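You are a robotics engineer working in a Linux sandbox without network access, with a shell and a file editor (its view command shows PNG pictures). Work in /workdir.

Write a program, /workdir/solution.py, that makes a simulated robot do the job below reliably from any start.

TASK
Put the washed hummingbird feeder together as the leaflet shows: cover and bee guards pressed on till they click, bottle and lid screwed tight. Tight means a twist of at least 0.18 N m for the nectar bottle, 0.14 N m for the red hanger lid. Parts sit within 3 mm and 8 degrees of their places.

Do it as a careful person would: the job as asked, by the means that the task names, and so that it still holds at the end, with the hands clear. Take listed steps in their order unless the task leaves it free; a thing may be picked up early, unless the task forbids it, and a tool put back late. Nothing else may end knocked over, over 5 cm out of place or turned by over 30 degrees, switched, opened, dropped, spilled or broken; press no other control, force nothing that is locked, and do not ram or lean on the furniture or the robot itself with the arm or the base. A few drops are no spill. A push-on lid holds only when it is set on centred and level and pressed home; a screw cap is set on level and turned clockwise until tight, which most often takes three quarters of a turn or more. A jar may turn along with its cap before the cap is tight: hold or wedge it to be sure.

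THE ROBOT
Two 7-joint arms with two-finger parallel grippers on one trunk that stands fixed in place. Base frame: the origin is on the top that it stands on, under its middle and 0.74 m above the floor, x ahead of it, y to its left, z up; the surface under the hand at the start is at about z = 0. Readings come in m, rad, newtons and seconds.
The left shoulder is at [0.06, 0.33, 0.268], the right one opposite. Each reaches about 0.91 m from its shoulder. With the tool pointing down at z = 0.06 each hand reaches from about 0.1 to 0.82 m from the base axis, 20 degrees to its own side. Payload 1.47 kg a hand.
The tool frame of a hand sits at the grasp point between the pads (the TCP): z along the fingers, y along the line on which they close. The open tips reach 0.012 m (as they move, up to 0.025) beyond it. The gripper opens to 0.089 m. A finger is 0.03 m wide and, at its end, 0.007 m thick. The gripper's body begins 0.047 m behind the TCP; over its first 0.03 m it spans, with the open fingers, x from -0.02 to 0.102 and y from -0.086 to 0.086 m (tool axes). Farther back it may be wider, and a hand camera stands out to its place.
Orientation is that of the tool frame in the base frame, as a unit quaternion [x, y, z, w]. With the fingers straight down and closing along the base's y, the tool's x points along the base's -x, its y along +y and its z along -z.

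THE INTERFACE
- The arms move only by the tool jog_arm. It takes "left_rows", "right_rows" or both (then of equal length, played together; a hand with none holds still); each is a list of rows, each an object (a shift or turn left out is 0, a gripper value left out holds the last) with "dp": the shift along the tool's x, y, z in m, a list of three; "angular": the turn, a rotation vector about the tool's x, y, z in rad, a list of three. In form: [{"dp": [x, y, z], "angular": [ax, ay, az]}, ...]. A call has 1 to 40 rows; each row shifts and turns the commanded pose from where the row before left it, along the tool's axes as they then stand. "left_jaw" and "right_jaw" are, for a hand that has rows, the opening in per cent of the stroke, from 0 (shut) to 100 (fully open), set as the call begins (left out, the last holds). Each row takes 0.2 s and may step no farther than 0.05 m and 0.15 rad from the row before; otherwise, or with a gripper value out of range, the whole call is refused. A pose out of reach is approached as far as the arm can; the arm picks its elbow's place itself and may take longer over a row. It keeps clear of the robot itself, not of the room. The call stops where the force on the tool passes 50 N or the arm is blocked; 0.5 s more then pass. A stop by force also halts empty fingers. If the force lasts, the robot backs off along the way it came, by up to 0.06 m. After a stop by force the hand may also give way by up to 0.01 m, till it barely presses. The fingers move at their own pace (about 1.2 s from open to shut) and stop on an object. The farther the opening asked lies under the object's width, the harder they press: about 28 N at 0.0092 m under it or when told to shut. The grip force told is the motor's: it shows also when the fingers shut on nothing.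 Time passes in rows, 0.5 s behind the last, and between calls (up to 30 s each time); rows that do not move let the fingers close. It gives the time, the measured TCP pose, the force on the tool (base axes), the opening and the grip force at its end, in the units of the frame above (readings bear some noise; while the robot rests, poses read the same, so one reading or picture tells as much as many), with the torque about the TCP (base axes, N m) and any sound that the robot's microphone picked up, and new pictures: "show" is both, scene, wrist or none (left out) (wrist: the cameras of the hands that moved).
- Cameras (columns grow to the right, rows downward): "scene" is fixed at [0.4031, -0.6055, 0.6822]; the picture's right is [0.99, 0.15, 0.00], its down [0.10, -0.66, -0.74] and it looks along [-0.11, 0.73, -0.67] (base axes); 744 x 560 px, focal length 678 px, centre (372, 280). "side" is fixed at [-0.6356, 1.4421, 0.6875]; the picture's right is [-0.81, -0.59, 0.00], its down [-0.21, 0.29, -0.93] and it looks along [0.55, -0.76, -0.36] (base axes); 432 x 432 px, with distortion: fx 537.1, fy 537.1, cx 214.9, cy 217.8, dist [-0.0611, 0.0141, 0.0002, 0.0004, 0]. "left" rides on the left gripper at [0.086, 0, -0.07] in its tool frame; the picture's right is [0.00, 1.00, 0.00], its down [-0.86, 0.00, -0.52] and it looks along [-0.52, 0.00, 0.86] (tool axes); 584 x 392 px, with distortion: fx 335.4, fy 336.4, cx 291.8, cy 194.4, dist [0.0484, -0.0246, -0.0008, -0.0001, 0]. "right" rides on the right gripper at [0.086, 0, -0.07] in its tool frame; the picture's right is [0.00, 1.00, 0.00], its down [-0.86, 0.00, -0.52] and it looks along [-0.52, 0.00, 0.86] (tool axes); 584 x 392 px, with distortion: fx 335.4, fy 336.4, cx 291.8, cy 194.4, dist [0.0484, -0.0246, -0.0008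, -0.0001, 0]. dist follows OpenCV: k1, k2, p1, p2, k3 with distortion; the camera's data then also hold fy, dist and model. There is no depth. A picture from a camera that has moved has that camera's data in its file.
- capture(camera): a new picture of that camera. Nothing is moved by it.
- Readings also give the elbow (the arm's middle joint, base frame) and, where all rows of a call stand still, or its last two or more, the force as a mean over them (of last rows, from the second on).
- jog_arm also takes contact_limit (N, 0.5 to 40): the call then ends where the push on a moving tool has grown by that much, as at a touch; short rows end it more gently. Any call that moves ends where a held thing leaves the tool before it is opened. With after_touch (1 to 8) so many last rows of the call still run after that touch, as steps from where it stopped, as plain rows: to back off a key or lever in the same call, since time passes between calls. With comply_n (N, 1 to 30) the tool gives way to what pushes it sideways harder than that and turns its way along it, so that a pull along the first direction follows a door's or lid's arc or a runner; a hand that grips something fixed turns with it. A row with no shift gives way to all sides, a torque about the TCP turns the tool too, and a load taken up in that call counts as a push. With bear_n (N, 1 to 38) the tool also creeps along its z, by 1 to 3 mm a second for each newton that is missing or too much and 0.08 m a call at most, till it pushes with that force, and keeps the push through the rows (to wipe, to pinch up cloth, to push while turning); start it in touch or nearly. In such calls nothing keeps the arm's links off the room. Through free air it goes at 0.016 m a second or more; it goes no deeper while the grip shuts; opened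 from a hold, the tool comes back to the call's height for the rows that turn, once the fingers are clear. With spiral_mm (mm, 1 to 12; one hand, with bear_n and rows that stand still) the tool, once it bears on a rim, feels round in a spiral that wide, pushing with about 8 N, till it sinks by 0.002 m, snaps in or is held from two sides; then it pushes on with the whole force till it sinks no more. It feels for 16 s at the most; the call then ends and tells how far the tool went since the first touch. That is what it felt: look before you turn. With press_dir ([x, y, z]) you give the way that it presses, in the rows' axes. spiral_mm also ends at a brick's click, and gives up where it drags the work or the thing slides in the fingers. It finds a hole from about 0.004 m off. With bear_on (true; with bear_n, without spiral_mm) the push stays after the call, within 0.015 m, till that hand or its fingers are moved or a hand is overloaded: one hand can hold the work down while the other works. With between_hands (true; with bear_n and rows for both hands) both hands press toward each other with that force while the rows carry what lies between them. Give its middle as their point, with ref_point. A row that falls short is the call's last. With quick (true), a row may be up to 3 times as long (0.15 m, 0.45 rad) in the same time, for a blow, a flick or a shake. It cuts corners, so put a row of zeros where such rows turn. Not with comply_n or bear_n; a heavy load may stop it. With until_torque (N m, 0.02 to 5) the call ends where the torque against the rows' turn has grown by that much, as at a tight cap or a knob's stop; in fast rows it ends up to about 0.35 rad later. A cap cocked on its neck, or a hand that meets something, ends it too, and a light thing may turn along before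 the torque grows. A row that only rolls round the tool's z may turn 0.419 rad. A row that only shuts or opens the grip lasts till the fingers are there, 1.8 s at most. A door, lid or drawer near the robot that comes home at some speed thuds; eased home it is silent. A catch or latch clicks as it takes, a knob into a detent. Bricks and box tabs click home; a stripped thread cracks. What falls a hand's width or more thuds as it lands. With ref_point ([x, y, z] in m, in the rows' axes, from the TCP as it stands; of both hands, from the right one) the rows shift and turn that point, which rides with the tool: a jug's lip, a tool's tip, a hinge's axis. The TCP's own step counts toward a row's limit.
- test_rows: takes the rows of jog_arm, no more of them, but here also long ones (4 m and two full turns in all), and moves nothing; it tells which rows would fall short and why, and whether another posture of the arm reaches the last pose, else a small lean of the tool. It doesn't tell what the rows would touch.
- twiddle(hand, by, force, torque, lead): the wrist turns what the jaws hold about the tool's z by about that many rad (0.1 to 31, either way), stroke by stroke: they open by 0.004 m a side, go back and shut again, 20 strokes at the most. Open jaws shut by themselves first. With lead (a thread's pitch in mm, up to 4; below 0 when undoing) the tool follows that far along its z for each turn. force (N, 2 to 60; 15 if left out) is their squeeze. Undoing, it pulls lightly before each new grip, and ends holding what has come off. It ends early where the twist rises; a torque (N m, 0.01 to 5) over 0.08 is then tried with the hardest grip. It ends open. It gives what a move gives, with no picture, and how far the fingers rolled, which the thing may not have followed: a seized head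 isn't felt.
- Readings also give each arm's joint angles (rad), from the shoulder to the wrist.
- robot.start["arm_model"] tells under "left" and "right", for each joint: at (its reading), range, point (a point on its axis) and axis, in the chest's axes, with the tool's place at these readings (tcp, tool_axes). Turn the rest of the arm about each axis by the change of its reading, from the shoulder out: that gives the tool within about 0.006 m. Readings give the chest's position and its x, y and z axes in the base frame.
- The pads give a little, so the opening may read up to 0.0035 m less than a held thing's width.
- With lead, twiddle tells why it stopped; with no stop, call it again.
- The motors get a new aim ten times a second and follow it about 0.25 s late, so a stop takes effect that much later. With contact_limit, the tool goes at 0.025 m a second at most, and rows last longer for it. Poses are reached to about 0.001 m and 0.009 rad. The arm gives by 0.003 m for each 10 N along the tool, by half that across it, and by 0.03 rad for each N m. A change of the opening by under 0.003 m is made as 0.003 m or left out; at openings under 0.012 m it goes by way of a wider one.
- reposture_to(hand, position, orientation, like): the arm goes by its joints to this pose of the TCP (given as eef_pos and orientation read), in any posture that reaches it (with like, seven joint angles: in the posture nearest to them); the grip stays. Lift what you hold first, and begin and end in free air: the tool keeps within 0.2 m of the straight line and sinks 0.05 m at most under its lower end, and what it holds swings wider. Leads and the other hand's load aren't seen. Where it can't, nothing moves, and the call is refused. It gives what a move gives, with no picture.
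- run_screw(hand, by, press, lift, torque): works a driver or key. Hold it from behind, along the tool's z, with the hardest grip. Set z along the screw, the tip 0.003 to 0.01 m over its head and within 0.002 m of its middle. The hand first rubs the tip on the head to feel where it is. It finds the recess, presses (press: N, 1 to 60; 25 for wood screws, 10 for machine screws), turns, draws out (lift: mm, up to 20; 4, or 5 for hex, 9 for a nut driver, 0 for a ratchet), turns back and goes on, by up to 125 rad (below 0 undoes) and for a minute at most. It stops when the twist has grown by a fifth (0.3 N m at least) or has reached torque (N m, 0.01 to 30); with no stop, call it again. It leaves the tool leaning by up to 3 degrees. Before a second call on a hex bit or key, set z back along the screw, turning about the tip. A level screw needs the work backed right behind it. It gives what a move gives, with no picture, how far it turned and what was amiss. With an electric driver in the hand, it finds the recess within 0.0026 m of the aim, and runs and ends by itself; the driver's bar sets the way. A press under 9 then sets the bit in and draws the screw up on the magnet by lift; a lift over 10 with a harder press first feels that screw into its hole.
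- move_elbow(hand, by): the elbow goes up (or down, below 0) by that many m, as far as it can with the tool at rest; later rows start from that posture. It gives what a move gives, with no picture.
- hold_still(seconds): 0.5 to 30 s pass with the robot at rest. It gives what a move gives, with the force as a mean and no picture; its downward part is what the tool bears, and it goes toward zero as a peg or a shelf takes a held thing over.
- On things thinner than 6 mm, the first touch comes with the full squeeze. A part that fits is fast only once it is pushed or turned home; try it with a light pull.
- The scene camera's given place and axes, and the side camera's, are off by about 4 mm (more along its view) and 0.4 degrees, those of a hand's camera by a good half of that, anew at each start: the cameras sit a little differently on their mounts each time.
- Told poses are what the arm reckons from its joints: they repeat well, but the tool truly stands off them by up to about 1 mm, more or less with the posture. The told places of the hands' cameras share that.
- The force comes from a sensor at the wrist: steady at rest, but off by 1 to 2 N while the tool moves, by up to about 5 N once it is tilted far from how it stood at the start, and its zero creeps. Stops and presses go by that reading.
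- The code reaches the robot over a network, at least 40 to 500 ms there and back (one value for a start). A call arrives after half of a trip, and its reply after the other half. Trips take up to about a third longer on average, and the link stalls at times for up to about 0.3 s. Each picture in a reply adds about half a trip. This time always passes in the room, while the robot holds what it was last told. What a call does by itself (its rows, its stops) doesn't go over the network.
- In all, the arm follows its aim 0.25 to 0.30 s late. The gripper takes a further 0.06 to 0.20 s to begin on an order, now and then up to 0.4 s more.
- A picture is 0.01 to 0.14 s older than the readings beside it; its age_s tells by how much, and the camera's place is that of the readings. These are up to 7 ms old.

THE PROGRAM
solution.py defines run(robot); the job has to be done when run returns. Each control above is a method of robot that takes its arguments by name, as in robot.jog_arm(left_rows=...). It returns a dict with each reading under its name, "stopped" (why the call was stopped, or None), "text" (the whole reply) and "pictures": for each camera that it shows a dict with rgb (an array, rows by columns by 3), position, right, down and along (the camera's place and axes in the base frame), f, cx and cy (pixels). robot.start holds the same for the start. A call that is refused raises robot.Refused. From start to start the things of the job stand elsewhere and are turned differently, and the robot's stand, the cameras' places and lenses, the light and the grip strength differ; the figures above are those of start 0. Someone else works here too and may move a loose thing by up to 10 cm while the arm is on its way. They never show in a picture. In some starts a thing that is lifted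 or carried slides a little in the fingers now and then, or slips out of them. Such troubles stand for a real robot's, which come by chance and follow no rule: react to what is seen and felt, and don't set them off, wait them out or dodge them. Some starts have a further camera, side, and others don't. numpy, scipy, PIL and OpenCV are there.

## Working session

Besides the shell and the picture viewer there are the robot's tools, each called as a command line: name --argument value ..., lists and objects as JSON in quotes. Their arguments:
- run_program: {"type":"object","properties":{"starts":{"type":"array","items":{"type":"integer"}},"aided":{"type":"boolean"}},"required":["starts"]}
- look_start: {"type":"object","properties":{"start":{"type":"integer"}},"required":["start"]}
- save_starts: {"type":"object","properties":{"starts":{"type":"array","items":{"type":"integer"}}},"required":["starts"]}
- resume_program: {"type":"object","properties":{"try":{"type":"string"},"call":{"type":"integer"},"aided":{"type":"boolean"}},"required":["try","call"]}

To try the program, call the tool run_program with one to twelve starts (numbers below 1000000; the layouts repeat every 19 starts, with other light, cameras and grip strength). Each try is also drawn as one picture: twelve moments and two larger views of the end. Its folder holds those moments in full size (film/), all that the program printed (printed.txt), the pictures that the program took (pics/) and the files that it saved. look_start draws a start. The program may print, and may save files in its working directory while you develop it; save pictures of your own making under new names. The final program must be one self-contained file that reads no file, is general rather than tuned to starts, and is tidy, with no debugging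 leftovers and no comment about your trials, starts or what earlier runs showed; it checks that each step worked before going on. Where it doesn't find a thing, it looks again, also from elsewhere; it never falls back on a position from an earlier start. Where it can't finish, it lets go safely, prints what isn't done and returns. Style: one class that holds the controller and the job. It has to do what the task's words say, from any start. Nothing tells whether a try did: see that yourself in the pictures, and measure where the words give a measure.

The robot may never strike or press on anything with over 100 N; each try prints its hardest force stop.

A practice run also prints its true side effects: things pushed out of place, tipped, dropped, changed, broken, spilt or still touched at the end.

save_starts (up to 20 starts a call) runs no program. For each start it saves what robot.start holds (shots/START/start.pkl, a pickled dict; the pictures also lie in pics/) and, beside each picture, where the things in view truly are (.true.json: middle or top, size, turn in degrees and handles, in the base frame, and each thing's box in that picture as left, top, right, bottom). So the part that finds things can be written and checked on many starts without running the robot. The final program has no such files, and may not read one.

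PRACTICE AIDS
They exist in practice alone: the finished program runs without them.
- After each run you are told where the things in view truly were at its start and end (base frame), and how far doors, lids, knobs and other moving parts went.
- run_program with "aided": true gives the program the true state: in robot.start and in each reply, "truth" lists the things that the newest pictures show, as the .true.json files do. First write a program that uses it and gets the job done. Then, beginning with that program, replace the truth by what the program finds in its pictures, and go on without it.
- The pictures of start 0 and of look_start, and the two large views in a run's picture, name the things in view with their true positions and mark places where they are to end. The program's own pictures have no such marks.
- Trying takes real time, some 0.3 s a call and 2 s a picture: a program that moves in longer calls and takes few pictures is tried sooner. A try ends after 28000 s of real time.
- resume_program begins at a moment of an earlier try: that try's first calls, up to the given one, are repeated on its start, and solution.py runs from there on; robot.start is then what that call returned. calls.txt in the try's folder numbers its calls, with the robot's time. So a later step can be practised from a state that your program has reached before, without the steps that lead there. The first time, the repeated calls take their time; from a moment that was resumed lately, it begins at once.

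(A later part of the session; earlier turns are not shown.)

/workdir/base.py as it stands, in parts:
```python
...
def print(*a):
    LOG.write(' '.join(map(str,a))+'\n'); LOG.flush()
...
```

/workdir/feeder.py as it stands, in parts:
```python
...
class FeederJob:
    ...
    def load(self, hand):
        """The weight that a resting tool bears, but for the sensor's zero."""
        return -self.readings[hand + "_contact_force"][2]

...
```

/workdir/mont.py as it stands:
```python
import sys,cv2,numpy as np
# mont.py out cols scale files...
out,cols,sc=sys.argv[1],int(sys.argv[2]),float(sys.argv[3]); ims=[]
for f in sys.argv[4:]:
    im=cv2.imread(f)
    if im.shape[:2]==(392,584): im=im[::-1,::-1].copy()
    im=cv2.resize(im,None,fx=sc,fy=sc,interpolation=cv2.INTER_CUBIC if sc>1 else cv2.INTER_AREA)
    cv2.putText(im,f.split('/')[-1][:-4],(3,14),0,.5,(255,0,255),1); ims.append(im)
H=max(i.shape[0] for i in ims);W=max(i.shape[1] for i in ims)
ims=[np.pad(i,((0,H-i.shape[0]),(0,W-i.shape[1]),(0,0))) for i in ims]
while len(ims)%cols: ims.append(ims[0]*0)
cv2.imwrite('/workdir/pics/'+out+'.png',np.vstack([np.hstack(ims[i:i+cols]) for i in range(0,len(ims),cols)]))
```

```bash
cd /workdir && cat src/60_steps* src/90_run*
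```

```text
    # ----------------------------------------------------------- the assembly

    def spokes(self, view, pose):
        """The perch's pose, turned so that x runs along a spoke."""
        angles = np.arange(-45, 45, 1.0) * DEGREE
        spokes = rings((66, 4), (70, 4), (74, 4), points=4)
        pixels = self.project(view, np.array([placed(pose, spokes @ turn(angle * UP).T) for angle in angles]))
        shown = self.shows(view, pixels)
        green = self.sample(view.rgb @ np.float32(GREEN), pixels)
        score = ((green - np.median(green[shown])) * shown).sum(axis=1)
        return pose[0], pose[1] @ turn(angles[np.argmax(np.convolve(score, [1, 2, 2, 2, 1], "same"))] * UP)

    def measure_feeder(self, view):
        """Measure the feeder in a near picture; tell whether it shows."""
        anchor = self.anchor()
        self.notice(view)
        if anchor.kind == "cover":
            bare = self.without(view, self.fitted("flower") + self.fitted("guard") + self.fitted("lid"))
            found = self.fit(bare, "cover", anchor.pose, 0.005)
        else:
            found = self.fit(view, "rim", self.feeder(), 0.005)
            found.pose = raised(found.pose, anchor.pose[0][2])
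        if found.quality < 0.35 or found.seen < 0.12:
            return False
        self.relocate(anchor, found.pose)
        anchor.blur = self.blur(view, found.pose)
        if anchor.kind == "cover":
            tops = PORTS + [0.007 * UP * self.taken("guard", port) for port in range(4)]
            marks = self.port_marks(view, anchor.pose, tops)
            if marks and apart(marks.pose[0], anchor.pose[0]) < 0.001 + 0.001 * (len(marks.marks) > 2):
                self.relocate(anchor, marks.pose)
        return True

    def find_feeder(self):
        """Look for the feeder, which is not where it was."""
        anchor = self.anchor()
        anchor.trust = 0.0
        if not self.search(lambda: anchor.trust > 0.3, anchor.pose[0]):
            raise Setback("the feeder is not to be seen")

    def seat(self, port=None):
        """The middle of the feeder, or of one of its ports, on the table's level."""
        return placed(self.feeder(), [0, 0, 0] if port is None else PORTS[port] * [1, 1, 0])

    def taken(self, kind, port):
        return any(apart(part.pose[0], self.seat(port)) < 0.01 for part in self.fitted(kind))

    def settings(self, part, port):
        """Tool poses that hold a part upright over its seat, on the table's level, with room for the fingers."""
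        own = azimuth(self.feeder()[1][:, 0])
        across = azimuth(inverse(part.in_hand)[1][:, 1]) - np.pi / 2
        if port is not None:
            yaws = own + port * np.pi / 2 - across + np.array([0, np.pi])
        elif part.kind in ("cover", "seal"):
            yaws = own + (np.pi / 4 - across) * (part.kind == "seal") + np.arange(4) * np.pi / 2
        else:
            yaws = np.arange(0, 360, 15) * DEGREE
        return [chained((self.seat(port), turn(yaw * UP)), inverse(part.in_hand)) for yaw in yaws]

    def bring(self, part, port):
        """Carry a held part to its seat on the feeder and line it up just above."""
        hand, seat, shown = self.holder(part), SEATS[part.kind], False
        feeder = [other for other in self.parts if other.fitted]
        for _ in range(7):
            # The camera looks almost level past the bottle; it sees the feeder only from farther back.
            back = 0.065 * (part.kind == "bottle" and not shown)
            options = [(0, hand, [(tool[0] + seat.over * UP - back * level(azimuth(tool[1][:, 2])), tool[1]),
                                  raised(tool, seat.entry), raised(tool, seat.stop)])
                       for tool in self.settings(part, port)]
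            plan = self.choose(self.plans(options, seat.open, feeder))
            if plan is None:
                raise Setback(f"the {hand} hand cannot bring the {part.kind} to its place")
            if shown and is_close(self.tool(hand), plan.poses[0], 0.008, 0.15):
                return self.align(hand, raised(plan.poses[1], 0.004))
            self.travel(plan)
            view = self.look(hand, plan.poses[0])
            if not self.check_hold(view, part):
                raise Setback(f"the {part.kind} has slid in the fingers")
            if back or part.kind != "bottle":
                shown = self.measure_feeder(view)
            if not shown:
                self.find_feeder()
        raise Setback(f"the {part.kind} does not get lined up with its place")

    def height(self, part):
        return self.carried(part)[0][2]

    def is_fast(self, hand, part):
        """Try a part with a light pull; if the feeder comes up with it, that is set down again."""
        self.lift(hand, 0.02, step=0.004, still=6)
        if self.load(hand) < part.load + 0.7:
            return False
        self.lower(hand, 0.025, 4)
        return True

    def sink(self, part):
        """Lower a held part into its seat; if it catches above that, let it feel its way in."""
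        hand, seat = self.holder(part), SEATS[part.kind]
        for feeling in (None, None, dict(bear_n=5), dict(bear_n=8, spiral_mm=3)):
            if feeling:
                self.jog(hand, still=8, press_dir=(-UP @ self.tool(hand)[1]).tolist(), **feeling)
            if self.height(part) > seat.stop + seat.play:
                self.lower(hand, self.height(part) - seat.stop + 0.003, 2.5)
            if self.height(part) <= seat.stop + seat.play:
                return
        if not self.is_fast(hand, part):
            raise Setback(f"the {part.kind} does not go into its place")

    def press(self, hand, part):
        """Grip a seated part anew, higher up, and press it down harder and harder, till it has clicked and stays so."""
        grip, seat = part.grip, SEATS[part.kind]
        height = seat.stop + grip.tips + 0.002 + tip_depth(grip.width)
        for rounds in count():
            position, rotation = self.tool(hand)
            hold = np.r_[position[:2], height], heading(azimuth(rotation[:, 0]))
            self.jog(hand, gap=seat.open)
            if self.clicked:
                return
            self.jog(hand, raised(hold, 0.014), step=0.015)
            self.align(hand, raised(hold, 0.002))
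            self.jog(hand, hold, still=1)
            self.take_hold(hand, part)
            if rounds == 4:
                break
            for force in PRESSES[part.kind]:
                if not self.clicked:
                    self.jog(hand, still=8, bear_n=force)
        part.in_hand = chained(inverse(hold), (np.r_[position[:2], seat.stop], part.pose[1]))
        if not self.is_fast(hand, part):
            self.held[hand], part.fitted = part, False
            raise Setback(f"the {part.kind} does not click")
        self.jog(hand, gap=seat.open)

    def attach(self, part, port):
        """Note that a part has become one of the feeder."""
        part.pose = self.seat(port) + SEATS[part.kind].home * UP, turn(azimuth(part.pose[1][:, 0]) * UP)
        part.fitted = True

    def site_basin(self):
        """See that the basin stands where the feeder can be built, and move it if not."""
        def cost(spot):
            return (apart(spot, basin.pose[0]) - 10 * min(self.from_parts(spot[None])[0], 0.115)
                    + sum(max(abs(apart(spot, self.shoulder(hand)) - 0.47), 0.12) for hand in HANDS))

        basin = self.find("basin")
        if self.from_parts(basin.pose[0][None], [basin])[0] < 0.096 or not self.builders(basin.pose[0], 0.03):
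            if not self.pick(basin, HANDS, "fit") and not self.pick(basin, HANDS, "move"):
                raise Setback("the basin is out of reach")
            spots = sorted(self.free_spots(basin, 0.095), key=cost)
            self.put_down(basin, (spot for spot in spots if self.builders(spot, 0.04)), lambda pose: True)
        basin.fitted = True

    def shedding(self, diagonal):
        """Plans that take the feeder by its socket, between the ports, carry it to a free spot and
        tip it to either side. Once the bottle is on, it is taken by that and only carried."""
        feeder, tall = [part for part in self.parts if part.fitted], bool(self.fitted("bottle"))
        height = SCREWS["bottle"].stroke if tall else SOCKET.tips + tip_depth(SOCKET.width)
        here, own = self.seat(), azimuth(self.feeder()[1][:, 0]) + (diagonal + 0.5) * np.pi / 2
        spots = sorted(self.free_spots(self.anchor(), 0.1), key=lambda spot: apart(spot, here))
        for spot in [*islice((spot for spot in spots[::3] if self.builders(spot, 0.03)), 8), here]:
            options = []
            for hand, flip, yaw in product(HANDS, (0, np.pi), np.arange(0, 360, 45) * DEGREE):
                start, end = (here + height * UP, heading(own + flip)), (spot + height * UP, heading(yaw))
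                poses = [raised(start, 0.1), start, *((position + 0.08 * UP, heading(angle)) for position, angle in zip(
                    np.linspace(start[0], end[0], 3), own + flip + np.linspace(0, wrapped(yaw - own - flip), 3)))]
                for angle in [0] if tall else np.array([0, 1, 2, 3, 2, 1, 0, -1, -2, -3, -2, -1, 0]) * TIPPING / 3:
                    pivot = spot + BULK["perch"][0][0] * np.sign(angle) * end[1][:, 1]
                    rotation = turn(angle * np.cross(UP, end[1][:, 1]))
                    poses.append(chained((pivot + 0.006 * UP, rotation), (end[0] - pivot, end[1])))
                options.append((abs(wrapped(yaw - own - flip)), hand, poses))
            yield from self.plans(options, 0.08 if tall else SOCKET.open, feeder)

    def shed(self, diagonal):
        """Free any part that has fallen onto the feeder or in behind its rail."""
        grip = GRIPS["bottle"] if self.fitted("bottle") else SOCKET
        plan = self.choose(self.shedding(diagonal))
        if plan is None:
            return
        hand, before, (over, hold, *way) = plan.hand, self.feeder(), plan.poses
        self.travel(plan)
        if not self.measure_feeder(self.open_look(hand, over)):
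            return self.find_feeder()
        hold = chained(self.feeder(), chained(inverse(before), hold))
        self.jog(hand, gap=grip.open)
        self.align(hand, raised(hold, 0.03))
        self.lower(hand, self.tool(hand)[0][2] - hold[0][2], 4)
        self.jog(hand, gap=0)
        for pose in way:
            if abs(self.gap(hand) - grip.width) > 0.003 or self.jog(hand, pose, step=0.015, swing=0.08, still=3):
                break
        else:
            self.lower(hand, 0.012, 4)
            shift = chained(way[-1], inverse(raised(hold, 0.006)))
            self.relocate(self.anchor(), chained(shift, self.anchor().pose))
        self.jog(hand, gap=grip.open)
        self.lift(hand, 0.1, step=0.015)
        if not self.measure_feeder(self.open_look(hand)):
            self.find_feeder()
        for part in self.parts:
            part.awkward = 0

    def pat(self, hand):
        """Press with the shut finger tips on the socket, so that a seal that leans in it lies down."""
        self.jog(hand, gap=0)
        yaw = azimuth(self.tool(hand)[1][:, 0])
        for turned in (0, -np.sign(self.joints(hand)[6]) * 1.0):
            self.jog(hand, (self.seat() + 0.1 * UP, heading(yaw + turned)))
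            self.lower(hand, 0.03, 5)
            self.lift(hand, 0.02)

    def is_seated(self, view, part):
        """Whether a picture shows a part in its place on the feeder."""
        shown = self.measure_feeder(view)
        if part.kind == "cover":
            return shown
        if part.kind == "perch":
            found = self.fit(view, "perch", part.pose, 0.005, [0.005] * 3 + [0.1, 0.1, 0])
            return found.quality > 0.4 and found.pose[1][2, 2] > np.cos(4 * DEGREE)
        if part.kind == "seal":
            top = placed(part.pose, rings((12.7, 6), points=24))
            pixels = self.project(view, top[np.argsort(cdist(top, [view.camera[0]])[:, 0])[12:]])
            red, green = (np.median(self.sample(view.rgb[..., channel], pixels)) + 8 for channel in (0, 1))
            return red < 1.9 * green
        found = max((self.fit(view, part.kind, (part.pose[0], turn(yaw * DEGREE * UP)), 0.003) for yaw in (0, 24, 48)),
                    key=lambda found: found.quality)
        return found.quality * found.seen > 0.4 and apart(found.pose[0], part.pose[0]) < 0.005

    def check_seat(self, hand, part):
        """Rise and see that a part sits in its place; one that is screwed is felt instead, as that is done."""
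        height = SEATS[part.kind].stop + inverse(part.in_hand)[0][2] + (0.09 if part.kind == "perch" else 0.07)
        self.lift(hand, height - self.tool(hand)[0][2], step=0.015)
        if part.kind in SCREWS:
            return
        for rise in (0, 0.03, 0.03):
            view = self.open_look(hand, raised(self.aim(hand), rise))
            if self.is_seated(view, part):
                if part.kind == "perch":
                    self.relocate(part, self.spokes(view, part.pose))
                return
        self.forget(part)
        raise Setback(f"the {part.kind} does not sit in its place")

    def fit_part(self, kind):
        """Fetch a part, set it in its place, and press it home if it is one that clicks."""
        part = self.fetch(kind)
        hand, self.clicked = self.holder(part), False
        port = next(port for port in range(4) if not self.taken(kind, port)) if COUNT[kind] == 4 else None
        try:
            self.bring(part, port)
            self.sink(part)
            if kind in SCREWS:
                self.lower(hand, 0.003, 5)
            self.release(hand, SEATS[kind].open)
            self.attach(part, port)
        except Setback:
            # A part that slips out right over its seat may well have dropped into it.
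            if part in self.parts or apart(self.missed[kind], self.seat(port)) > 0.015:
                raise
            self.parts.append(part)
            self.attach(part, port)
            if kind == "seal":
                self.pat(hand)
            self.jog(hand, gap=SEATS[kind].open)
            self.check_seat(hand, part)
            self.jog(hand, (np.r_[self.seat(port)[:2], self.tool(hand)[0][2]], self.tool(hand)[1]))
        if kind in PRESSES:
            self.press(hand, part)
        self.check_seat(hand, part)

    def over_feeder(self, heights):
        """A plan that brings an open hand upright over the feeder's middle, turned back as far as it can screw."""
        spot, feeder = self.seat(), [part for part in self.parts if part.fitted]
        options = []
        for hand in HANDS:
            yaws = azimuth(spot - self.shoulder(hand)) + np.arange(2.2, -2.3, -0.2)
            turning = [self.hand_balls((spot + heights[-1] * UP, heading(yaw)), 0.08) for yaw in yaws]
            if self.room(np.vstack(turning), feeder) > 0.01:
                options.append((apart(self.tool(hand)[0], spot), hand,
                                [(spot + height * UP, heading(yaws[0])) for height in heights]))
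        plan = self.choose(self.plans(options, 0.08, feeder))
        if plan is None:
            raise Setback("no hand has room to turn over the feeder")
        return plan

    def roll(self, hand, angle, step, **options):
        """Turn a tool about its own axis, clockwise as it looks; tell why it stopped, or None."""
        number = int(abs(angle) / step) + 1
        options[hand + "_rows"] = [dict(angular=[0, 0, angle / number])] * number
        self.aims.pop(hand, None)
        return self.call("jog_arm", **options)["stopped"]

    def turn_back(self, hand, angle):
        """Open the fingers and turn them back round what they held."""
        position = self.tool(hand)[0]
        self.jog(hand, gap=0.075)
        self.roll(hand, -angle, 0.4)
        self.jog(hand, (position, heading(azimuth(self.tool(hand)[1][:, 0]))), still=1)

    def take_hold(self, hand, part):
        self.jog(hand, gap=0)
        if abs(self.gap(hand) - GRIPS[part.kind].width) > 0.004:
            self.forget(part)
            raise Setback(f"the {part.kind} is not in its place")

    def screw_in(self, hand, part):
        """Turn a part, stroke by stroke, till it meets its seat; the palm then feels that it is all the way down."""
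        screw = SCREWS[part.kind]
        for _ in range(12):
            self.take_hold(hand, part)
            before = self.joints(hand)[6]
            stopped = self.roll(hand, STROKE_TURN, 0.148, bear_n=8, until_torque=0.07)
            self.turn_back(hand, abs(self.joints(hand)[6] - before))
            if stopped:
                self.lower(hand, self.tool(hand)[0][2] - screw.palm + 0.005, 3)
                if self.tool(hand)[0][2] < screw.palm + 0.0025:
                    return
                self.lift(hand, screw.stroke - self.tool(hand)[0][2])
                self.roll(hand, STROKE_TURN, 0.4)
                self.take_hold(hand, part)
                self.roll(hand, -STROKE_TURN, 0.148, bear_n=5)
        raise Setback(f"the {part.kind} does not screw in")

    def screw(self, part):
        """Screw a part in, then tighten it while pressing the feeder to the table so that that stays."""
        screw = SCREWS[part.kind]
        plan = self.over_feeder((0.24, screw.stroke, screw.palm))
        hand = plan.hand
        self.travel(plan)
        if not self.measure_feeder(self.open_look(hand, plan.poses[0])):
            self.find_feeder()
            raise Setback("the feeder was not where it had been")
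        self.align(hand, (self.seat() + (screw.stroke + 0.035) * UP, plan.poses[0][1]))
        self.lower(hand, self.tool(hand)[0][2] - screw.stroke, 5)
        self.screw_in(hand, part)
        self.lift(hand, max(screw.firm - self.tool(hand)[0][2], 0))
        self.take_hold(hand, part)
        for twist in screw.twists:
            self.jog(hand, still=8, bear_n=screw.push, bear_on=True)
            part.tight = bool(self.roll(hand, 0.7, 0.02, bear_n=screw.push, until_torque=twist))
            self.jog(hand, still=5)
        self.jog(hand, gap=0.08)
        self.lift(hand, 0.24 - self.tool(hand)[0][2], step=0.015)
        self.measure_feeder(self.open_look(hand))
        if not part.tight:
            raise Setback(f"the {part.kind} has not become tight")

    # ------------------------------------------------------------------ the job

    def recover(self):
        """After a setback: rise clear of the work, and put down what a hand still holds."""
        for hand in HANDS:
            part = self.held[hand]
            if not part and self.gap(hand) < 0.07:
                self.jog(hand, gap=self.gap(hand) + 0.012)
            balls = self.robot_balls(hand)[12:]
            if min(self.room(balls), *(balls[:, 2] - balls[:, 3])) < 0.03:
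                self.lift(hand, 0.06, step=0.015)
            if part:
                self.set_aside(part)

    def give_up(self):
        """Let go safely: on a free spot if that can be done, or else on whatever is below."""
        with suppress(Exception):
            self.recover()
        for hand, part in self.held.items():
            if part:
                with suppress(Setback, self.robot.Refused):
                    self.lower(hand, self.tool(hand)[0][2], 3)
                    self.release(hand, part.grip.open)
                with suppress(Setback, self.robot.Refused):
                    self.lift(hand, 0.1, step=0.015)

    def withdraw(self):
        """Take the hands well clear of the finished feeder."""
        for hand in HANDS:
            with suppress(Setback, self.robot.Refused):
                self.follow(hand, self.parking(hand, np.array([[*self.seat()[:2], 0.1, 0.13]])) or [])

    def steps_left(self):
        """The steps that are still to do, in the leaflet's order, as (name, action)."""
        steps = [("finding the leaflet", self.orient)] * (self.leaflet is None)
        steps += [("finding the parts", self.survey)] * (not self.tabletop)
        for kind, number in COUNT.items():
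            fitted = self.fitted(kind)
            action = self.site_basin if kind == "basin" else partial(self.fit_part, kind)
            steps += [(f"placing {kind} {index + 1} of {number}", action) for index in range(len(fitted), number)]
            if kind in SCREWS and not any(part.tight for part in fitted):
                steps.append((f"screwing the {kind} tight", partial(self.screw, *fitted)))
        return steps

    def run(self):
        """Do the steps in their order; one that fails is tried again from the state that it left."""
        setbacks, troubled = Counter(), False
        while (steps := self.steps_left()) and setbacks[steps[0][0]] < self.TRIES:
            name, action = steps[0]
            try:
                if troubled:
                    self.recover()
                action()
                troubled = False
            except Exception as trouble:
                self.report(f"Setback in {name}: {trouble}")
                setbacks[name] += 1
                troubled = True
        if steps:
            self.give_up()
            self.report("Not done: " + ", ".join(name for name, _ in steps))
        else:
            self.withdraw()
            self.report("The feeder is put together.")

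    @staticmethod
    def report(text):
        print(text)


def run(robot):
    FeederJob(robot).run()
```

```bash
cd /workdir && cat dev.py xr.py lg.sh ev.sh && ls runs | tail -15
```

```text
# ===================================================================== DEV ONLY
import os, pickle, time, sys, traceback
np.set_printoptions(suppress=True, precision=4, linewidth=200)
_LOG = open('log.txt', 'w') if os.path.basename(os.getcwd()) != 'workdir' and os.path.exists('.link') else sys.stdout
def log(*a):
    _LOG.write(' '.join(map(str, a)) + '\n'); _LOG.flush()
NAMES = dict(basin='nectar basin', perch='green perch ring', cover='red basin cover', flower='white feeder flower', guard='yellow bee guard', seal='black seal ring', bottle='nectar bottle', lid='red hanger lid')
def mm(v): return np.round(np.asarray(v) * 1e3, 1)
def dg(v): return np.round(np.degrees(v), 1)
def pp(pose): return f"{mm(pose[0])} r{dg(Rotation.from_matrix(pose[1]).as_rotvec())}"
class Dev(FeederJob):
    n = 0; nv = 0; truth = None
    def call(self, control, **a):
        try:
            r = super().call(control, **a)
        except self.robot.Refused as e:
            log('REFUSED', control, str(e)[:300], np.round(a.get('like', 0), 2), np.round(a.get('position', 0), 3)); raise
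        if control != 'test_rows': self.n += 1
        if r.get('truth'): self.truth = r['truth']
        hs = [a['hand']] if 'hand' in a else [h for h in HANDS if h + '_rows' in a]
        extra = [l[:260] for l in r['text'].split('\n') if not l.startswith(('left_', 'right_', 'chest', 'time:')) and 'joints allow' not in l]
        opt = {k: (round(v, 2) if isinstance(v, float) else v) for k, v in a.items() if k not in ('hand', 'left_rows', 'right_rows', 'position', 'orientation', 'like', 'show')}
        s = f"{self.n} t{self.readings['time']:.0f} {control[:4]} {opt or ''}"
        for h in hs if 'time' in r else []:
            p, R = self.tool(h)
            s += f" {h[0]} {mm(p)} yaw{dg(azimuth(-R[:,1])-np.pi/2):.0f} z{dg(R[:2,2])} F{r[h+'_contact_force']} T{r[h+'_wrist_torque']} gap{r[h+'_finger_gap']*1e3:.1f}/{r[h+'_grip_force']}"
            if control == 'reposture_to': s += f" q{np.round(self.joints(h),2)}"
        log(s, extra or '')
        return r
    def view(self, picture, hand=None):
        v = super().view(picture, hand); self.nv += 1; v.name = f'v{self.nv:03d}'
        if _LOG is not sys.stdout:
            d = dict(vars(v)); d['rgb'] = None; d['truth'] = self.truth; d['call'] = self.n
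            pickle.dump(d, open(v.name + '.pkl', 'wb')); cv2.imwrite(v.name + '.png', np.asarray(picture['rgb'])[..., ::-1])
            log('   view', v.name)
        return v
    def true(self, kind, near=None):
        T = [t for t in self.truth if t['name'] == NAMES[kind]]
        if near is not None: T.sort(key=lambda t: apart(t['centre'], near))
        return T
    def true_pose(self, t):
        c = np.array(t['centre'], float)
        if 'bottle' in t['name'] and t['tilt'] > 45:
            ax = -level(t['yaw'] * DEGREE); return c - .056 * ax, turn(np.cross(UP, ax) * np.pi / 2)
        return np.array([c[0], c[1], max(0, t['foot_top_z'][0])]), turn(t['yaw'] * DEGREE * UP)
    def tell(self, *kinds):
        self.call('capture', camera='scene')
        for k in kinds:
            for t in self.true(k): log('   TRUE', k, mm(t['centre']), 'yaw', t['yaw'], 'tilt', t['tilt'], mm(t['foot_top_z']), {a: b for a, b in t.items() if a not in ('name', 'centre', 'yaw', 'tilt', 'foot_top_z', 'size', 'box')} or '')
def load_view(path):
    d = pickle.load(open(path + '.pkl', 'rb')); d['rgb'] = cv2.imread(path + '.png')[..., ::-1].astype(np.float32)
    return SimpleNamespace(**d)
class Run(Dev):
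    TRIES = 5
    def report(self, text):
        log('##', text); print(text)
        if sys.exc_info()[0] and not isinstance(sys.exc_info()[1], (Setback, self.robot.Refused)): log(traceback.format_exc()); print('BUG')
        if _LOG is not sys.stdout:
            d = {k: v for k, v in vars(self).items() if k not in ('robot', 'numbers', 'first_views')}; d['readings'] = {k: v for k, v in self.readings.items() if k != 'pictures'}
            G = [(p, p.gripped) for p in self.parts]
            for p, g in G: p.gripped = None
            pickle.dump(d, open(f'state{self.n:03d}.pkl', 'wb'))
            for p, g in G: p.gripped = g
    def enter(self, view, kind, found, part=None):
        n = len(self.parts); p = super().enter(view, kind, found, part)
        if len(self.parts) > n and self.truth:
            c = middle(found.pose, kind); e = min([apart(t['centre'], c) for t in self.true(kind)] + [9])
            log('   NEW', 'FALSE' if e > .025 else 'true', kind, view.name, view.hand, mm(c), f'q{found.quality:.2f} s{found.seen:.2f} c{found.contrast:.0f} blur{p.blur*1e3:.0f}')
        return p
    def cmp(self, tag, kind, pose):
        if not self.truth: return log('  ', tag, kind, pp(pose))
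        c = placed(pose, [0, 0, .056 if kind == 'bottle' else 0]); T = self.true(kind, c)
        if not T: return log('  ', tag, kind, pp(pose), 'no truth')
        t = T[0]; e = np.array(t['centre']) - c
        if kind != 'bottle': e[2] = t['foot_top_z'][0] - c[2]
        log('  ', tag, kind, pp(pose), 'true-own', mm(e), 'yaw', t['yaw'], 'tilt', t['tilt'])
    def measure(self, view, part):
        r = super().measure(view, part); self.cmp('measure', part.kind, part.pose); return r
    def measure_feeder(self, view):
        r = super().measure_feeder(view); a = self.anchor(); self.cmp(f'feeder{"" if r else " NONE"}', a.kind, a.pose); return r
    def check_hold(self, view, part):
        if _LOG is not sys.stdout: pickle.dump((part.kind, part.in_hand, part.gripped.name), open(view.name + '.hold', 'wb'))
        r = super().check_hold(view, part); self.cmp('hold', part.kind, self.carried(part)); return r
    def steadiness(self, view, part):
        r = super().steadiness(view, part); log('   inhand', part.kind, f'steady {r:.2f}'); return r
    def sighted_hold(self, view, part):
        f = super().sighted_hold(view, part); log('   inhand', part.kind, 'd', mm(f.pose[0] - part.in_hand[0]), dg(turn_between(part.in_hand[1], f.pose[1])), f'q{f.quality:.2f} seen{f.seen:.2f}')
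        return f
    def attach(self, part, port=None):
        super().attach(part, port); self.cmp('attach', part.kind, part.pose)
    def is_seated(self, view, part):
        r = super().is_seated(view, part)
        if not r: log('   NOT SEATED', part.kind)
        return r
    def forget(self, part):
        log('   FORGET', part.kind, pp(part.pose)); super().forget(part)
    def survey(self):
        super().survey(); log('leaflet', pp(self.leaflet), self.wall)
        for p in self.parts: self.cmp(f'survey trust{p.trust:.2f} blur{p.blur*1e3:.0f}', p.kind, p.pose)
    def call(self, control, **a):
        if self.readings['time'] > 2500: raise SystemExit
        r = super().call(control, **a)
        for h in HANDS:
            if (a.get('hand') == h or h + '_rows' in a) and self.leaflet is not None:
                b = self.robot_balls(h); w = (self.from_leaflet(b[:, :3]) - b[:, 3]).min(); o = self.between(b, self.robot_balls(HANDS[h == 'left']))
                if min(w, o) < 0.008: log('   CLOSE', h, 'leaf/wall', mm(w), 'other', mm(o), np.round(self.joints(h), 2))
        return r
def run(robot):
    j = Run(robot); j.truth = robot.start.get('truth'); t0 = time.process_time()
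    try: j.run()
    except SystemExit: print('DEV TIME LIMIT')
    except Exception: log(traceback.format_exc()); raise
    finally: log('cpu', time.process_time() - t0)
#!/bin/sh
# lg.sh run [from-pattern]: compact log
cat /workdir/runs/$1*/log.txt | sed -e "s/jog_ //; s/'//g; s/: the force on the tool changed.*/ touch]/; s/left_jaw/jaw/; s/right_jaw/jaw/; s/  */ /g" | grep -v "capt {camera" | awk '/^ view/{printf " %s",$2;next}{printf "\n%s",$0}' | cut -c1-${W:-230}
#!/bin/sh
# ev.sh run pattern [before] [after] [max] : log around the first matches
W=${W:-200} /workdir/lg.sh $1 | sed -e 's/ F\[[^]]*\] T\[[^]]*\]//' | grep -m${5:-1} -B${3:-8} -A${4:-4} -E "$2"
033_start311
034_start18
035_start303
036_start300
036_start303
036_start304
036_start312
036_start313
036_start314
036_start315
036_start316
036_start317
036_start318
036_start319
036_start322
```

```bash
cd /workdir && grep -n -i "setback\|slid\|slip" runs/036_start314/log.txt | cut -c1-200 | head -30; wc -l runs/036_start314/log.txt; grep -n -i "setback" runs/036_start322/log.txt | cut -c1-200 | head -30
```

```text
213:## Setback in placing flower 2 of 4: the flower has slid in the fingers
457:## Setback in placing guard 3 of 4: the guard has slid in the fingers
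489:## Setback in placing guard 3 of 4: the guard has slid in the fingers
537:## Setback in placing guard 3 of 4: the guard does not go into its place
579:## Setback in placing guard 3 of 4: the guard does not go into its place
622:## Setback in placing guard 3 of 4: the guard does not go into its place
634 runs/036_start314/log.txt
363:## Setback in placing guard 2 of 4: the guard has moved
371:## Setback in placing guard 2 of 4: the guard is no longer where it was
543:## Setback in placing seal 1 of 1: the seal slipped out of the right hand
675:## Setback in placing seal 1 of 1: the seal is out of reach
678:## Setback in placing seal 1 of 1: the seal is out of reach
807:## Setback in placing seal 1 of 1: the seal is no longer where it was
929:## Setback in placing seal 1 of 1: the fingers did not get hold of the seal
```

```bash
cd /workdir && W=190 ./lg.sh 036_start314 | sed -e 's/ F\[[^]]*\] T\[[^]]*\]//' | grep -A75 -m1 "guard has slid" 
```

```text
## Setback in placing guard 3 of 4: the guard has slid in the fingers
261 t520 repo l [ 280. -160.1 86.7] yaw60 z[0. 0.2] gap14.8/27.5 q[ 1.06 0.4 0.1 1.94 -0.06 0.8 2.23] 
262 t521 l [ 280.1 -160.1 86.7] yaw60 z[0. 0.2] gap14.8/27.9  v079
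 inhand guard steady -0.35
 hold guard [ 280.1 -160.1 59.8] r[ 0.1 -0.1 -89.9] true-own [-0.1 0.1 4.2] yaw 133.0 tilt 0
263 t523 l [ 280.1 -159.8 47.1] yaw60 z[0. 0.2] gap14.8/27.2 
264 t526 {contact_limit: 3} l [ 279.9 -159.9 25.5] yaw60 z[0. 0.2] gap14.8/27.4 ["stopped in row 13 (left hand) touch]
265 t528 {jaw: 33.75} l [ 279.9 -159.8 25.4] yaw60 z[0. 0.2] gap29.5/0.1 
266 t529 l [ 279.9 -159.6 85. ] yaw60 z[0.1 0.1] gap29.5/0.1 
267 t532 {jaw: 100.0} l [ 279.9 -159.8 85.3] yaw60 z[0. 0.2] gap88.8/0.0 
268 t533 l [ 279.9 -159.9 86.4] yaw60 z[0. 0.2] gap88.8/0.0  v080
 measure guard [ 279.2 -159.3 0. ] r[0. 0. 0.] true-own [-0.2 0.3 0. ] yaw 133.0 tilt 0
269 t535 {jaw: 33.75} l [ 279.6 -159.3 87.4] yaw60 z[-0.3 -0.3] gap30.0/0.0 
270 t537 l [ 278.8 -159. 52.6] yaw60 z[0.1 0.1] gap30.0/0.0  v081
271 t538 l [ 279.4 -159.6 49.7] yaw60 z[0.1 0.1] gap30.0/0.1 
272 t541 {contact_limit: 6} l [ 279.2 -159.7 27.2] yaw60 z[0.1 0.1] gap30.0/0.1 
273 t542 {jaw: 0.0} l [ 279.2 -159.7 27.3] yaw60 z[0.1 0.1] gap14.8/28.1 
274 t544 l [ 279.2 -159.7 27.3] yaw60 z[0.1 0.1] gap14.8/28.0  v082
275 t545 l [ 280.3 -158.8 46. ] yaw60 z[0.1 0.1] gap14.8/27.9 
276 t547 l [ 279.5 -160. 87.1] yaw60 z[0.1 0.1] gap12.0/24.5  v083
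 inhand guard steady 0.05
 hold guard [ 279.7 -159.7 59.8] r[-0. -0. 0.] true-own [ 0.3 -0.3 43.2] yaw 133.0 tilt 1
277 t548 repo l [274.1 -63.5 115.3] yaw68 z[-0.1 0.1] gap12.0/25.1 q[ 1.05 0.09 0.02 2.28 -0. 0.77 2.26] 
278 t550 l [274.1 -63.9 115.2] yaw68 z[-0.1 0.1] gap12.0/25.1  v084
 inhand guard steady -0.13
 hold guard [274.2 -63.6 87.9] r[-0. 0.1 8.1] true-own [-0.2 0.6 43.1] yaw 141.0 tilt 1
## Setback in placing guard 3 of 4: the guard has slid in the fingers
279 t551 repo l [ 279.9 -160.3 86.7] yaw60 z[0.1 0.1] gap12.0/24.6 q[ 1.09 0.4 0.07 1.95 -0.04 0.8 2.23] 
280 t553 l [ 280.2 -160.3 87.4] yaw60 z[0. 0.2] gap12.0/24.9  v085
 inhand guard steady -0.20
 hold guard [ 280.4 -160. 60.1] r[ 0.1 0.1 -0.1] true-own [-0.4 -0. 42.9] yaw 132.0 tilt 1
281 t554 l [ 280.2 -159.9 46.8] yaw60 z[0. 0.2] gap12.0/25.2 
282 t558 {contact_limit: 3} l [ 280.4 -160.2 24.5] yaw60 z[0. 0.2] gap12.0/24.9 
283 t559 {jaw: 33.75} l [ 280.4 -160.3 25. ] yaw60 z[0.1 0.1] gap29.5/0.1 
284 t561 l [ 279.8 -160. 83.8] yaw60 z[0.1 0.1] gap29.5/0.2 
285 t562 repo l [ 280.6 -159.5 86.5] yaw45 z[0.2 0.1] gap29.5/0.1 q[ 1.08 0.4 0.07 1.95 -0.04 0.8 1.96] 
286 t564 {jaw: 100.0} l [ 280.6 -159.5 86.5] yaw45 z[0.2 0.1] gap88.8/0.1 
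287 t566 l [ 280.6 -159.5 86.5] yaw45 z[0.2 0.1] gap88.8/0.0  v086
 measure guard [ 285.5 -145.3 0. ] r[0. 0. 0.] true-own [ 0.5 0.3 -3. ] yaw -120.0 tilt 89
288 t567 repo l [ 284.8 -145.1 86.9] yaw75 z[0.3 0. ] gap88.8/0.1 q[ 1.06 0.36 0.07 2. -0.04 0.78 2.47] 
289 t569 l [ 284.8 -145.3 86.8] yaw75 z[0.3 0. ] gap88.8/0.1  v087
 measure guard [ 286.1 -147.1 0. ] r[0. 0. 0.] true-own [-0.1 2.1 -3. ] yaw -120.0 tilt 89
290 t571 {jaw: 33.75} l [ 286.5 -146.8 86.9] yaw75 z[0.3 0. ] gap29.5/0.0 
291 t573 l [ 285.8 -146.5 53.3] yaw75 z[0.3 0. ] gap29.5/0.1  v088
292 t574 l [ 286.5 -146.2 49.4] yaw75 z[0.3 0. ] gap29.5/0.0 
293 t576 l [ 287.1 -144.5 47.5] yaw75 z[-0.2 -0.3] gap29.5/0.1 
294 t577 l [ 287.2 -146.5 44.7] yaw75 z[-0.1 0.5] gap29.5/0.0 
295 t579 {contact_limit: 6} l [ 286.9 -145.3 27. ] yaw75 z[0.3 0. ] gap29.5/0.1 
296 t581 {jaw: 0.0} l [ 287. -145.3 27. ] yaw75 z[-0.2 -0.3] gap14.4/28.1 
297 t582 l [ 287. -145.3 27. ] yaw75 z[-0.2 -0.3] gap14.4/27.8  v089
298 t583 l [ 286.1 -145.5 46.5] yaw75 z[0.1 0.1] gap14.4/28.1 
299 t585 l [ 287.5 -145.7 86.7] yaw75 z[0.1 0.1] gap14.4/27.8  v090
 inhand guard steady 0.12
 hold guard [ 287.5 -145.8 59.7] r[ 0.3 -0.2 -0. ] true-own [ 0.5 2.8 -2.7] yaw -105.0 tilt 90
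300 t586 repo l [273.3 -63.1 115.5] yaw68 z[-0.3 -0.4] gap14.4/28.0 q[0.99 0.09 0.08 2.29 0. 0.76 2.26] 
301 t588 l [274.2 -63.7 115. ] yaw68 z[-0.3 -0.4] gap14.4/28.0  v091
 inhand guard steady 0.13
 hold guard [274. -64. 88.] r[-0.1 0.1 -7. ] true-own [ 1. 2. -3.] yaw -112.0 tilt 90
 feeder cover [289.4 -25.6 22. ] r[ 0. 0. 68.] true-own [-0.4 -0.4 0. ] yaw 113.0 tilt 0
302 t590 l [274. -63.2 88.3] yaw68 z[-0.3 -0.4] gap14.4/28.2 
303 t592 {contact_limit: 2.5} l [273.9 -63.4 80.2] yaw68 z[-0.3 -0.4] gap14.4/27.7 ["stopped in row 6 (left hand) touch]
304 t593 {contact_limit: 2.5} l [273.9 -63.4 80.2] yaw68 z[-0.3 -0.4] gap14.4/27.3 ["stopped in row 2 (left hand) touch]
305 t595 {press_dir: [0.007745354485851143, 0.0028195807996738813, 0.9999660291469924], bear_n: 5} l [274.1 -63.8 80.2] yaw68 z[-0.3 -0.4] gap14.4/27.5
306 t596 {contact_limit: 2.5} l [274. -63.7 80.2] yaw68 z[-0.3 -0.4] gap14.4/28.0 ["stopped in row 2 (left hand) touch]
307 t614 {press_dir: [0.007745354485851143, 0.0028195807996738813, 0.9999660291469924], bear_n: 8, spiral_mm: 3} l [274.4 -68.1 79.7] yaw67 z[ 0.2 -0.7] F[2.7, 0.2, 5.8] T[-0.02, -0.13, 0.02
308 t615 {contact_limit: 2.5} l [273.1 -67.2 79.7] yaw68 z[ 0.3 -0.6] gap14.4/28.1 ["stopped in row 2 (left hand) touch]
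309 t618 l [272.4 -66.6 99.5] yaw68 z[-0.1 -0.3] gap14.4/27.7 
## Setback in placing guard 3 of 4: the guard does not go into its place
310 t620 l [272.3 -65.7 159.4] yaw68 z[-0. -0.2] gap14.4/27.7 
311 t621 repo l [ 280.2 -160.1 87. ] yaw75 z[ 0. -0.4] gap14.4/27.7 q[ 1.03 0.4 0.12 1.95 -0.06 0.79 2.5 ] 
312 t623 l [ 280.3 -160. 87.1] yaw75 z[ 0. -0.4] gap14.4/27.5  v092
 inhand guard steady 0.18
 hold guard [ 280.3 -160.3 60.1] r[-0.2 -0.2 -0.2] true-own [ 0.7 2.3 -3.1] yaw -105.0 tilt 90
313 t624 l [ 280.3 -159.8 46.7] yaw75 z[ 0. -0.4] gap14.4/28.2 
314 t628 {contact_limit: 3} l [ 280.4 -160.1 26.9] yaw75 z[ 0. -0.4] gap14.4/27.6 ["stopped in row 13 (left hand) touch]
315 t629 {jaw: 33.75} l [ 280.3 -160.1 26.9] yaw75 z[ 0. -0.4] gap29.5/0.0 
```

```bash
cd /workdir && cat > t28.py <<'E'
import glob,pickle,os,numpy as np,collections
D=collections.defaultdict(list)
for h in sorted(glob.glob('runs/0[23]*/v*.hold')):
    try:
        kind,inh,g=pickle.load(open(h,'rb'))
        d=os.path.dirname(h)
        a=pickle.load(open(h[:-5]+'.pkl','rb')); b=pickle.load(open(d+'/'+g+'.pkl','rb'))
    except Exception as e: continue
    D[kind].append((round((a['gap']-b['gap'])*1e3,1),h))
for k,v in D.items():
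    x=np.array([a for a,_ in v]); print(k,len(x),np.percentile(x,[0,1,5,50,95,99,100]).round(1),[(a,h[5:-5]) for a,h in sorted(v) if abs(a)>0.9][:12])
E
python3 t28.py
```

```text
basin 50 [0. 0. 0. 0. 0. 0. 0.] []
perch 151 [-0.3  0.   0.   0.   0.   0.   0. ] []
cover 149 [-0.5 -0.5  0.   0.   0.   0.   0. ] []
flower 693 [-0.5 -0.5  0.   0.   0.   0.   0. ] []
guard 762 [-2.8  0.   0.   0.   0.   0.   0. ] [(-2.8, '036_start314/v083'), (-2.8, '036_start314/v084'), (-2.8, '036_start314/v085'), (-2.4, '036_start314/v104')]
seal 143 [-0.5 -0.5  0.   0.   0.   0.   0. ] []
bottle 214 [-1.5 -1.2 -0.4  0.   0.   0.   1. ] [(-1.5, '025_start102/v088'), (-1.5, '025_start102/v119'), (-1.2, '025_start16/v108'), (-1.2, '025_start16/v109'), (-1.1, '025_start102/v087'), (-1.1, '025_start102/v124'), (-1.1, '025_start102/v189'), (-1.1, '025_start102/v296'), (1.0, '029_start17/v142')]
lid 202 [-0.8 -0.5  0.   0.   0.   0.   0. ] []
```

```bash
cd /workdir && W=170 ./lg.sh 036_start322 | sed -e 's/ F\[[^]]*\] T\[[^]]*\]//' | grep -B8 -A400 -m1 "seal slipped" | grep -v "^[0-9]* t[0-9]* repo\|^[0-9]* t[0-9]* [lr] .*[^0-9] $" | cut -c1-150 | head -120
```

```text
315 t579 {contact_limit: 6} r [ 335.3 -139.2 26.8] yaw-75 z[ 0. -0.] gap45.1/0.0 
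316 t581 {jaw: 0.0} r [ 335.4 -139. 28. ] yaw-75 z[-0. 0.2] gap15.5/28.2 
317 t582 r [ 335.4 -139. 28.1] yaw-75 z[0.1 0.1] gap15.5/28.2  v091
318 t583 r [ 334.9 -139.2 47. ] yaw-75 z[0.2 0. ] gap15.5/28.2 
319 t585 r [ 335.3 -139.3 86.6] yaw-75 z[0.2 0. ] gap15.5/28.0  v092
 inhand seal steady 0.25
 hold seal [ 335.5 -139.6 58.5] r[-0.1 -0.1 0.1] true-own [ 0.5 1.6 -0.5] yaw 179.0 tilt 1
 FORGET seal [ 335.4 -139.2 0. ] r[0. 0. 0.]
## Setback in placing seal 1 of 1: the seal slipped out of the right hand
320 t589 {jaw: 13.5} r [374.8 15.9 105.6] yaw-98 z[-4. 1.7] gap11.8/0.1 [heard: thud] v093
327 t601 l [330.2 22.7 355.8] yaw-48 z[ 18.9 -21.4] gap88.8/0.1  v094 v095
330 t606 l [378.7 263.1 356. ] yaw-12 z[28.1 -5.9] gap88.8/0.0  v096 v097
334 t611 l [132. 52.6 356.3] yaw-75 z[ 7.3 -27.5] gap88.8/0.0  v098 v099
338 t618 l [ 504.5 -152.3 355.6] yaw-48 z[ 19.1 -21.1] gap88.8/0.1  v100 v101
341 t623 l [321.5 -10.3 356.2] yaw20 z[26.9 9.7] gap88.8/0.1  v102 v103
 NEW FALSE bottle v103 None [280.4 500.6 28. ] q0.69 s0.59 c13 blur24
344 t628 l [144.7 134.8 355.8] yaw10 z[28.2 5.2] gap88.8/0.1  v104 v105
348 t636 l [518.9 184.9 355.7] yaw54 z[16.7 23.3] gap88.8/0.0  v106 v107
351 t644 {jaw: 100.0} r [ 283.4 -240. 356.1] yaw-263 z[-3.6 28.5] gap88.8/0.1 
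352 t645 r [ 283.4 -240. 356.2] yaw-263 z[-3.6 28.5] gap88.8/0.1  v108 v109
359 t658 r [332.9 193.4 170. ] yaw65 z[ 0.1 -0.1] gap88.8/0.0  v110
 feeder cover [332.8 196.9 22. ] r[ 0. 0. 19.5] true-own [-0.8 -0.9 -0. ] yaw -25.0 tilt 0
360 t660 {jaw: 56.24} r [333. 193.4 170. ] yaw65 z[ 0.1 -0.1] gap49.6/0.0 
361 t662 r [332.6 197. 103.4] yaw65 z[ 0.1 -0.1] gap49.6/0.1 
362 t666 {contact_limit: 4} r [332.1 196.9 70. ] yaw65 z[ 0.1 -0.1] gap49.6/0.1 
363 t668 {jaw: 0.0} r [331.4 198.2 73.1] yaw65 z[ 0.2 -0. ] gap0.0/21.4 [stopped in row 1 (right hand): the held thing left the too
364 t670 {jaw: 56.24} r [331.2 198.4 73.3] yaw65 z[0.3 0. ] gap50.3/0.1 
365 t672 r [332. 198.5 174.5] yaw65 z[0.3 0. ] gap50.3/0.1 
366 t674 {jaw: 100.0} r [331.3 198.4 173.5] yaw65 z[0.2 0.1] gap88.8/0.1 
367 t675 r [331.2 198.4 173.5] yaw65 z[0.2 0.1] gap88.8/0.1  v111
 feeder cover [341.3 192.6 22. ] r[ 0. 0. 19.6] true-own [-0.3 -0.6 -0. ] yaw -25.0 tilt 0 v112
 FORGET bottle [300. 438.7 28. ] r[-56.2 -76.7 -56.2]
375 t692 l [322.1 222.1 356.6] yaw-22 z[ 26.3 -10.8] gap88.8/0.0  v113 v114
379 t698 l [104. 99.5 355.8] yaw-34 z[ 23.6 -15.9] gap88.8/0.0  v115 v116
383 t704 l [284.6 288.5 324.9] yaw-11 z[ 0.1 -0. ] gap88.8/0.1  v117 v118
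386 t708 l [534.1 50.5 356.7] yaw-30 z[ 24.6 -14.3] gap88.8/0.0  v119 v120
389 t714 l [329.1 188.4 356. ] yaw46 z[19.8 20.6] gap88.8/0.1  v121 v122
392 t720 l [312.1 -43.6 356. ] yaw16 z[27.5 8.2] gap88.8/0.1  v123 v124
 NEW FALSE bottle v124 None [291.6 455.1 28. ] q0.64 s0.61 c12 blur24
396 t726 l [ 80.1 191. 355.5] yaw-1 z[28.8 -0.7] gap88.8/0.0  v125
 FORGET bottle [307.3 392.1 28. ] r[-58.9 -75.3 -58.9] v126
399 t731 l [125.1 232. 336. ] yaw83 z[ 5.1 40.1] gap88.8/0.0  v127 v128
403 t738 l [550. 321.3 355.9] yaw71 z[ 9.1 27.1] gap88.8/0.1  v129
 NEW true seal v129 left [607. 89.6 15.5] q1.00 s0.54 c18 blur6
405 t742 l [577.8 106. 361.4] yaw-23 z[ 26.4 -11.3] gap88.8/0.0  v130
## Setback in placing seal 1 of 1: the seal is out of reach
406 t744 l [577.8 106. 361.4] yaw-23 z[ 26.4 -11.3] gap88.8/0.0  v131
## Setback in placing seal 1 of 1: the seal is out of reach v132
409 t749 l [474.3 86. 355.7] yaw-31 z[ 24.6 -14.7] gap88.8/0.1  v133 v134
412 t755 l [512.2 340.5 356.3] yaw1 z[28.5 0.5] gap88.8/0.1  v135 v136
416 t762 l [679.5 347.7 219.2] yaw2 z[40.6 1. ] gap88.8/0.0  v137 v138
422 t773 r [239. -83.3 355.9] yaw54 z[16.7 23.1] gap88.8/0.1  v139 v140
427 t781 l [206.3 277.6 356.1] yaw28 z[25.3 13.4] gap88.8/0.0  v141 v142
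430 t786 r [ 611.1 -343.9 355.8] yaw-1 z[28.7 -0.8] gap88.8/0.0  v143 v144
434 t792 l [383.4 554.3 356. ] yaw35 z[23.5 16.2] gap88.8/0.3  v145 v146
437 t797 r [ 361.1 -354.6 351.7] yaw-5 z[14.7 -1.2] gap88.8/0.0  v147 v148
441 t804 l [-17.5 371.6 336.3] yaw-28 z[ 35.6 -19.4] gap88.8/0.0  v149 v150
446 t812 r [ -40.9 -134.3 336.1] yaw57 z[22. 33.9] gap88.8/0.0  v151 v152
450 t821 l [690.9 668.2 356.1] yaw28 z[25.2 13.6] gap88.8/0.0  v153 v154
457 t832 r [ 490.1 -532.6 356.2] yaw-25 z[ 26.1 -12.3] gap88.8/0.1  v155 v156
460 t839 r [ 254.8 -398.1 325.1] yaw-19 z[ 0.2 -0.2] gap88.8/0.1  v157 v158
467 t850 l [-54.3 175.6 336.4] yaw-63 z[ 18.4 -36. ] gap88.8/0.1  v159 v160
472 t858 r [ -54.2 -175.6 336.7] yaw63 z[18.4 36. ] gap88.8/0.0  v161 v162
480 t871 l [-48.8 424.7 336.5] yaw-2 z[40.5 -1.6] gap88.8/0.1  v163 v164
487 t884 r [ -76.9 -379.9 336.2] yaw-20 z[ 38.3 -13.5] gap88.8/0.0  v165 v166
 NEW FALSE bottle v166 None [ 33.6 -221. 28. ] q0.59 s0.57 c18 blur22
491 t894 r [ 708.4 -685.2 356.2] yaw-29 z[ 25.2 -13.7] gap88.8/0.1  v167
 NEW FALSE seal v167 right [ 789.5 -770.3 15.5] q0.60 s1.00 c24 blur5
494 t900 r [ 754.1 -771.2 88. ] yaw2 z[46.9 1.4] gap88.8/0.1  v168
 FORGET seal [ 784.5 -770.4 15.5] r[-126.5 -1.7 -126.5]
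## Setback in placing seal 1 of 1: the seal is no longer where it was v169
498 t906 r [ 681.2 -625.8 356.4] yaw-25 z[ 25.7 -12.2] gap88.8/0.1  v170 v171
501 t911 r [ 386. -632.4 356.1] yaw-43 z[ 21.2 -19.4] gap88.8/0.1  v172 v173
504 t916 r [ 670.2 -362.2 356.2] yaw-3 z[28.7 -1.6] gap88.8/0.0  v174 v175
508 t922 r [ 329.8 -348.3 355.8] yaw-4 z[28.5 -2. ] gap88.8/0.0  v176 v177
513 t930 r [ 121.6 -623.2 355.8] yaw-78 z[ 6. -27.9] gap88.8/0.0  v178 v179
518 t937 r [ 226.1 -370.7 324.8] yaw-14 z[ 0. -0.] gap88.8/0.0  v180 v181
522 t943 r [ -4.6 -561.3 324.6] yaw-106 z[-0.1 -0.1] gap88.8/0.0  v182 v183
528 t956 l [473.2 77.1 355.9] yaw-32 z[ 24.3 -15. ] gap88.8/0.0  v184 v185
531 t961 l [219.2 27.2 355.9] yaw-62 z[ 13.2 -25.3] gap88.8/0.0  v186 v187
535 t968 l [711.3 349.5 355.7] yaw1 z[28.7 0.8] gap88.8/0.0  v188 v189
541 t980 l [ -0.8 -144.8 324.3] yaw-97 z[-0. -0.2] gap88.8/0.0  v190 v191
544 t986 l [ 91.8 75.5 336.5] yaw-140 z[-31.2 -25.7] gap88.8/0.0  v192 v193
547 t992 l [399.2 340.6 356.1] yaw2 z[28.6 1. ] gap88.8/0.0  v194 v195
551 t999 l [180.6 239.7 356.4] yaw11 z[28.3 5.2] gap88.8/0.0  v196 v197
554 t1004 l [-53.8 176.2 336.5] yaw-63 z[ 18.5 -36. ] gap88.8/0.1  v198 v199
REFUSED reposture_to it found no way there; nothing moved [ 1.66 -0.54 1. 2.29 0.06 2.18 2.68] [-0.071 0.284 0.294]
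REFUSED reposture_to it found no way there; nothing moved [ 1.66 -0.54 1. 2.29 0.06 2.18 2.68] [-0.071 0.284 0.294]
REFUSED reposture_to it found no way there; nothing moved [ 1.66 -0.54 1. 2.29 0.06 2.18 2.68] [-0.071 0.284 0.294]
559 t1011 l [-71. 282.8 294.1] yaw20 z[46.7 16.7] gap88.8/0.0 
560 t1012 l [-70.8 282.8 294.1] yaw20 z[46.7 16.7] gap88.8/0.1  v200 v201
564 t1049 r [ 678.2 -640.2 355.6] yaw3 z[28.6 1.4] gap88.8/0.1  v202
 NEW FALSE seal v202 right [ 773.1 -732.8 15.5] q0.60 s1.00 c26 blur5
566 t1053 r [ 744.7 -731.5 89.4] yaw-2 z[40.5 -1.5] gap88.8/0.1  v203
 measure seal [ 770.7 -727.4 15.5] r[-127.2 -0.3 -127.2] true-own [-164.7 817.4 -19.5] yaw -172.0 tilt 90
567 t1055 {jaw: 50.62} r [ 747.3 -726.9 89.3] yaw0 z[40.6 0.2] gap44.8/0.1 
568 t1057 r [ 752.2 -727.2 46. ] yaw0 z[40.6 0.2] gap44.8/0.0  v204
569 t1058 r [ 759.9 -727. 44.5] yaw-1 z[40.6 -0.4] gap44.8/0.0 
570 t1060 {contact_limit: 6} r [ 770.5 -726.9 29.5] yaw-1 z[40.5 -0.4] gap44.8/0.0 
571 t1062 {jaw: 0.0} r [ 770.5 -726.8 29.4] yaw-1 z[40.5 -0.4] gap0.0/21.9 
572 t1063 r [ 770.5 -726.9 29.4] yaw-1 z[40.5 -0.4] gap0.0/20.8  v205
 FORGET seal [ 772.3 -727.1 15.5] r[126.9 -0.7 126.9]
## Setback in placing seal 1 of 1: the fingers did not get hold of the seal
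573 t1064 {jaw: 13.5} r [ 770.5 -726.9 29.3] yaw-1 z[40.5 -0.4] gap11.8/0.0 
574 t1066 r [ 770.5 -726.6 89.2] yaw-1 z[40.5 -0.4] gap11.8/0.0 
## Not done: placing seal 1 of 1, placing bottle 1 of 1, screwing the bottle tight, placing lid 1 of 1, screwing the lid tight
cpu 333.15534464499996
```

```bash
cd /workdir && grep -m1 "^leaflet" runs/036_start322/log.txt; cd runs/036_start322 && cd ../.. && python3 mont.py m1 2 1 runs/036_start322/v129.png runs/036_start322/v130.png runs/036_start322/v202.png runs/036_start322/v203.png
```

```text
leaflet [719.9  -1.4   0. ] r[  0.    0.  -89.8] (array([ 1., -0.,  0.]), np.float64(0.8337701091148679))
```

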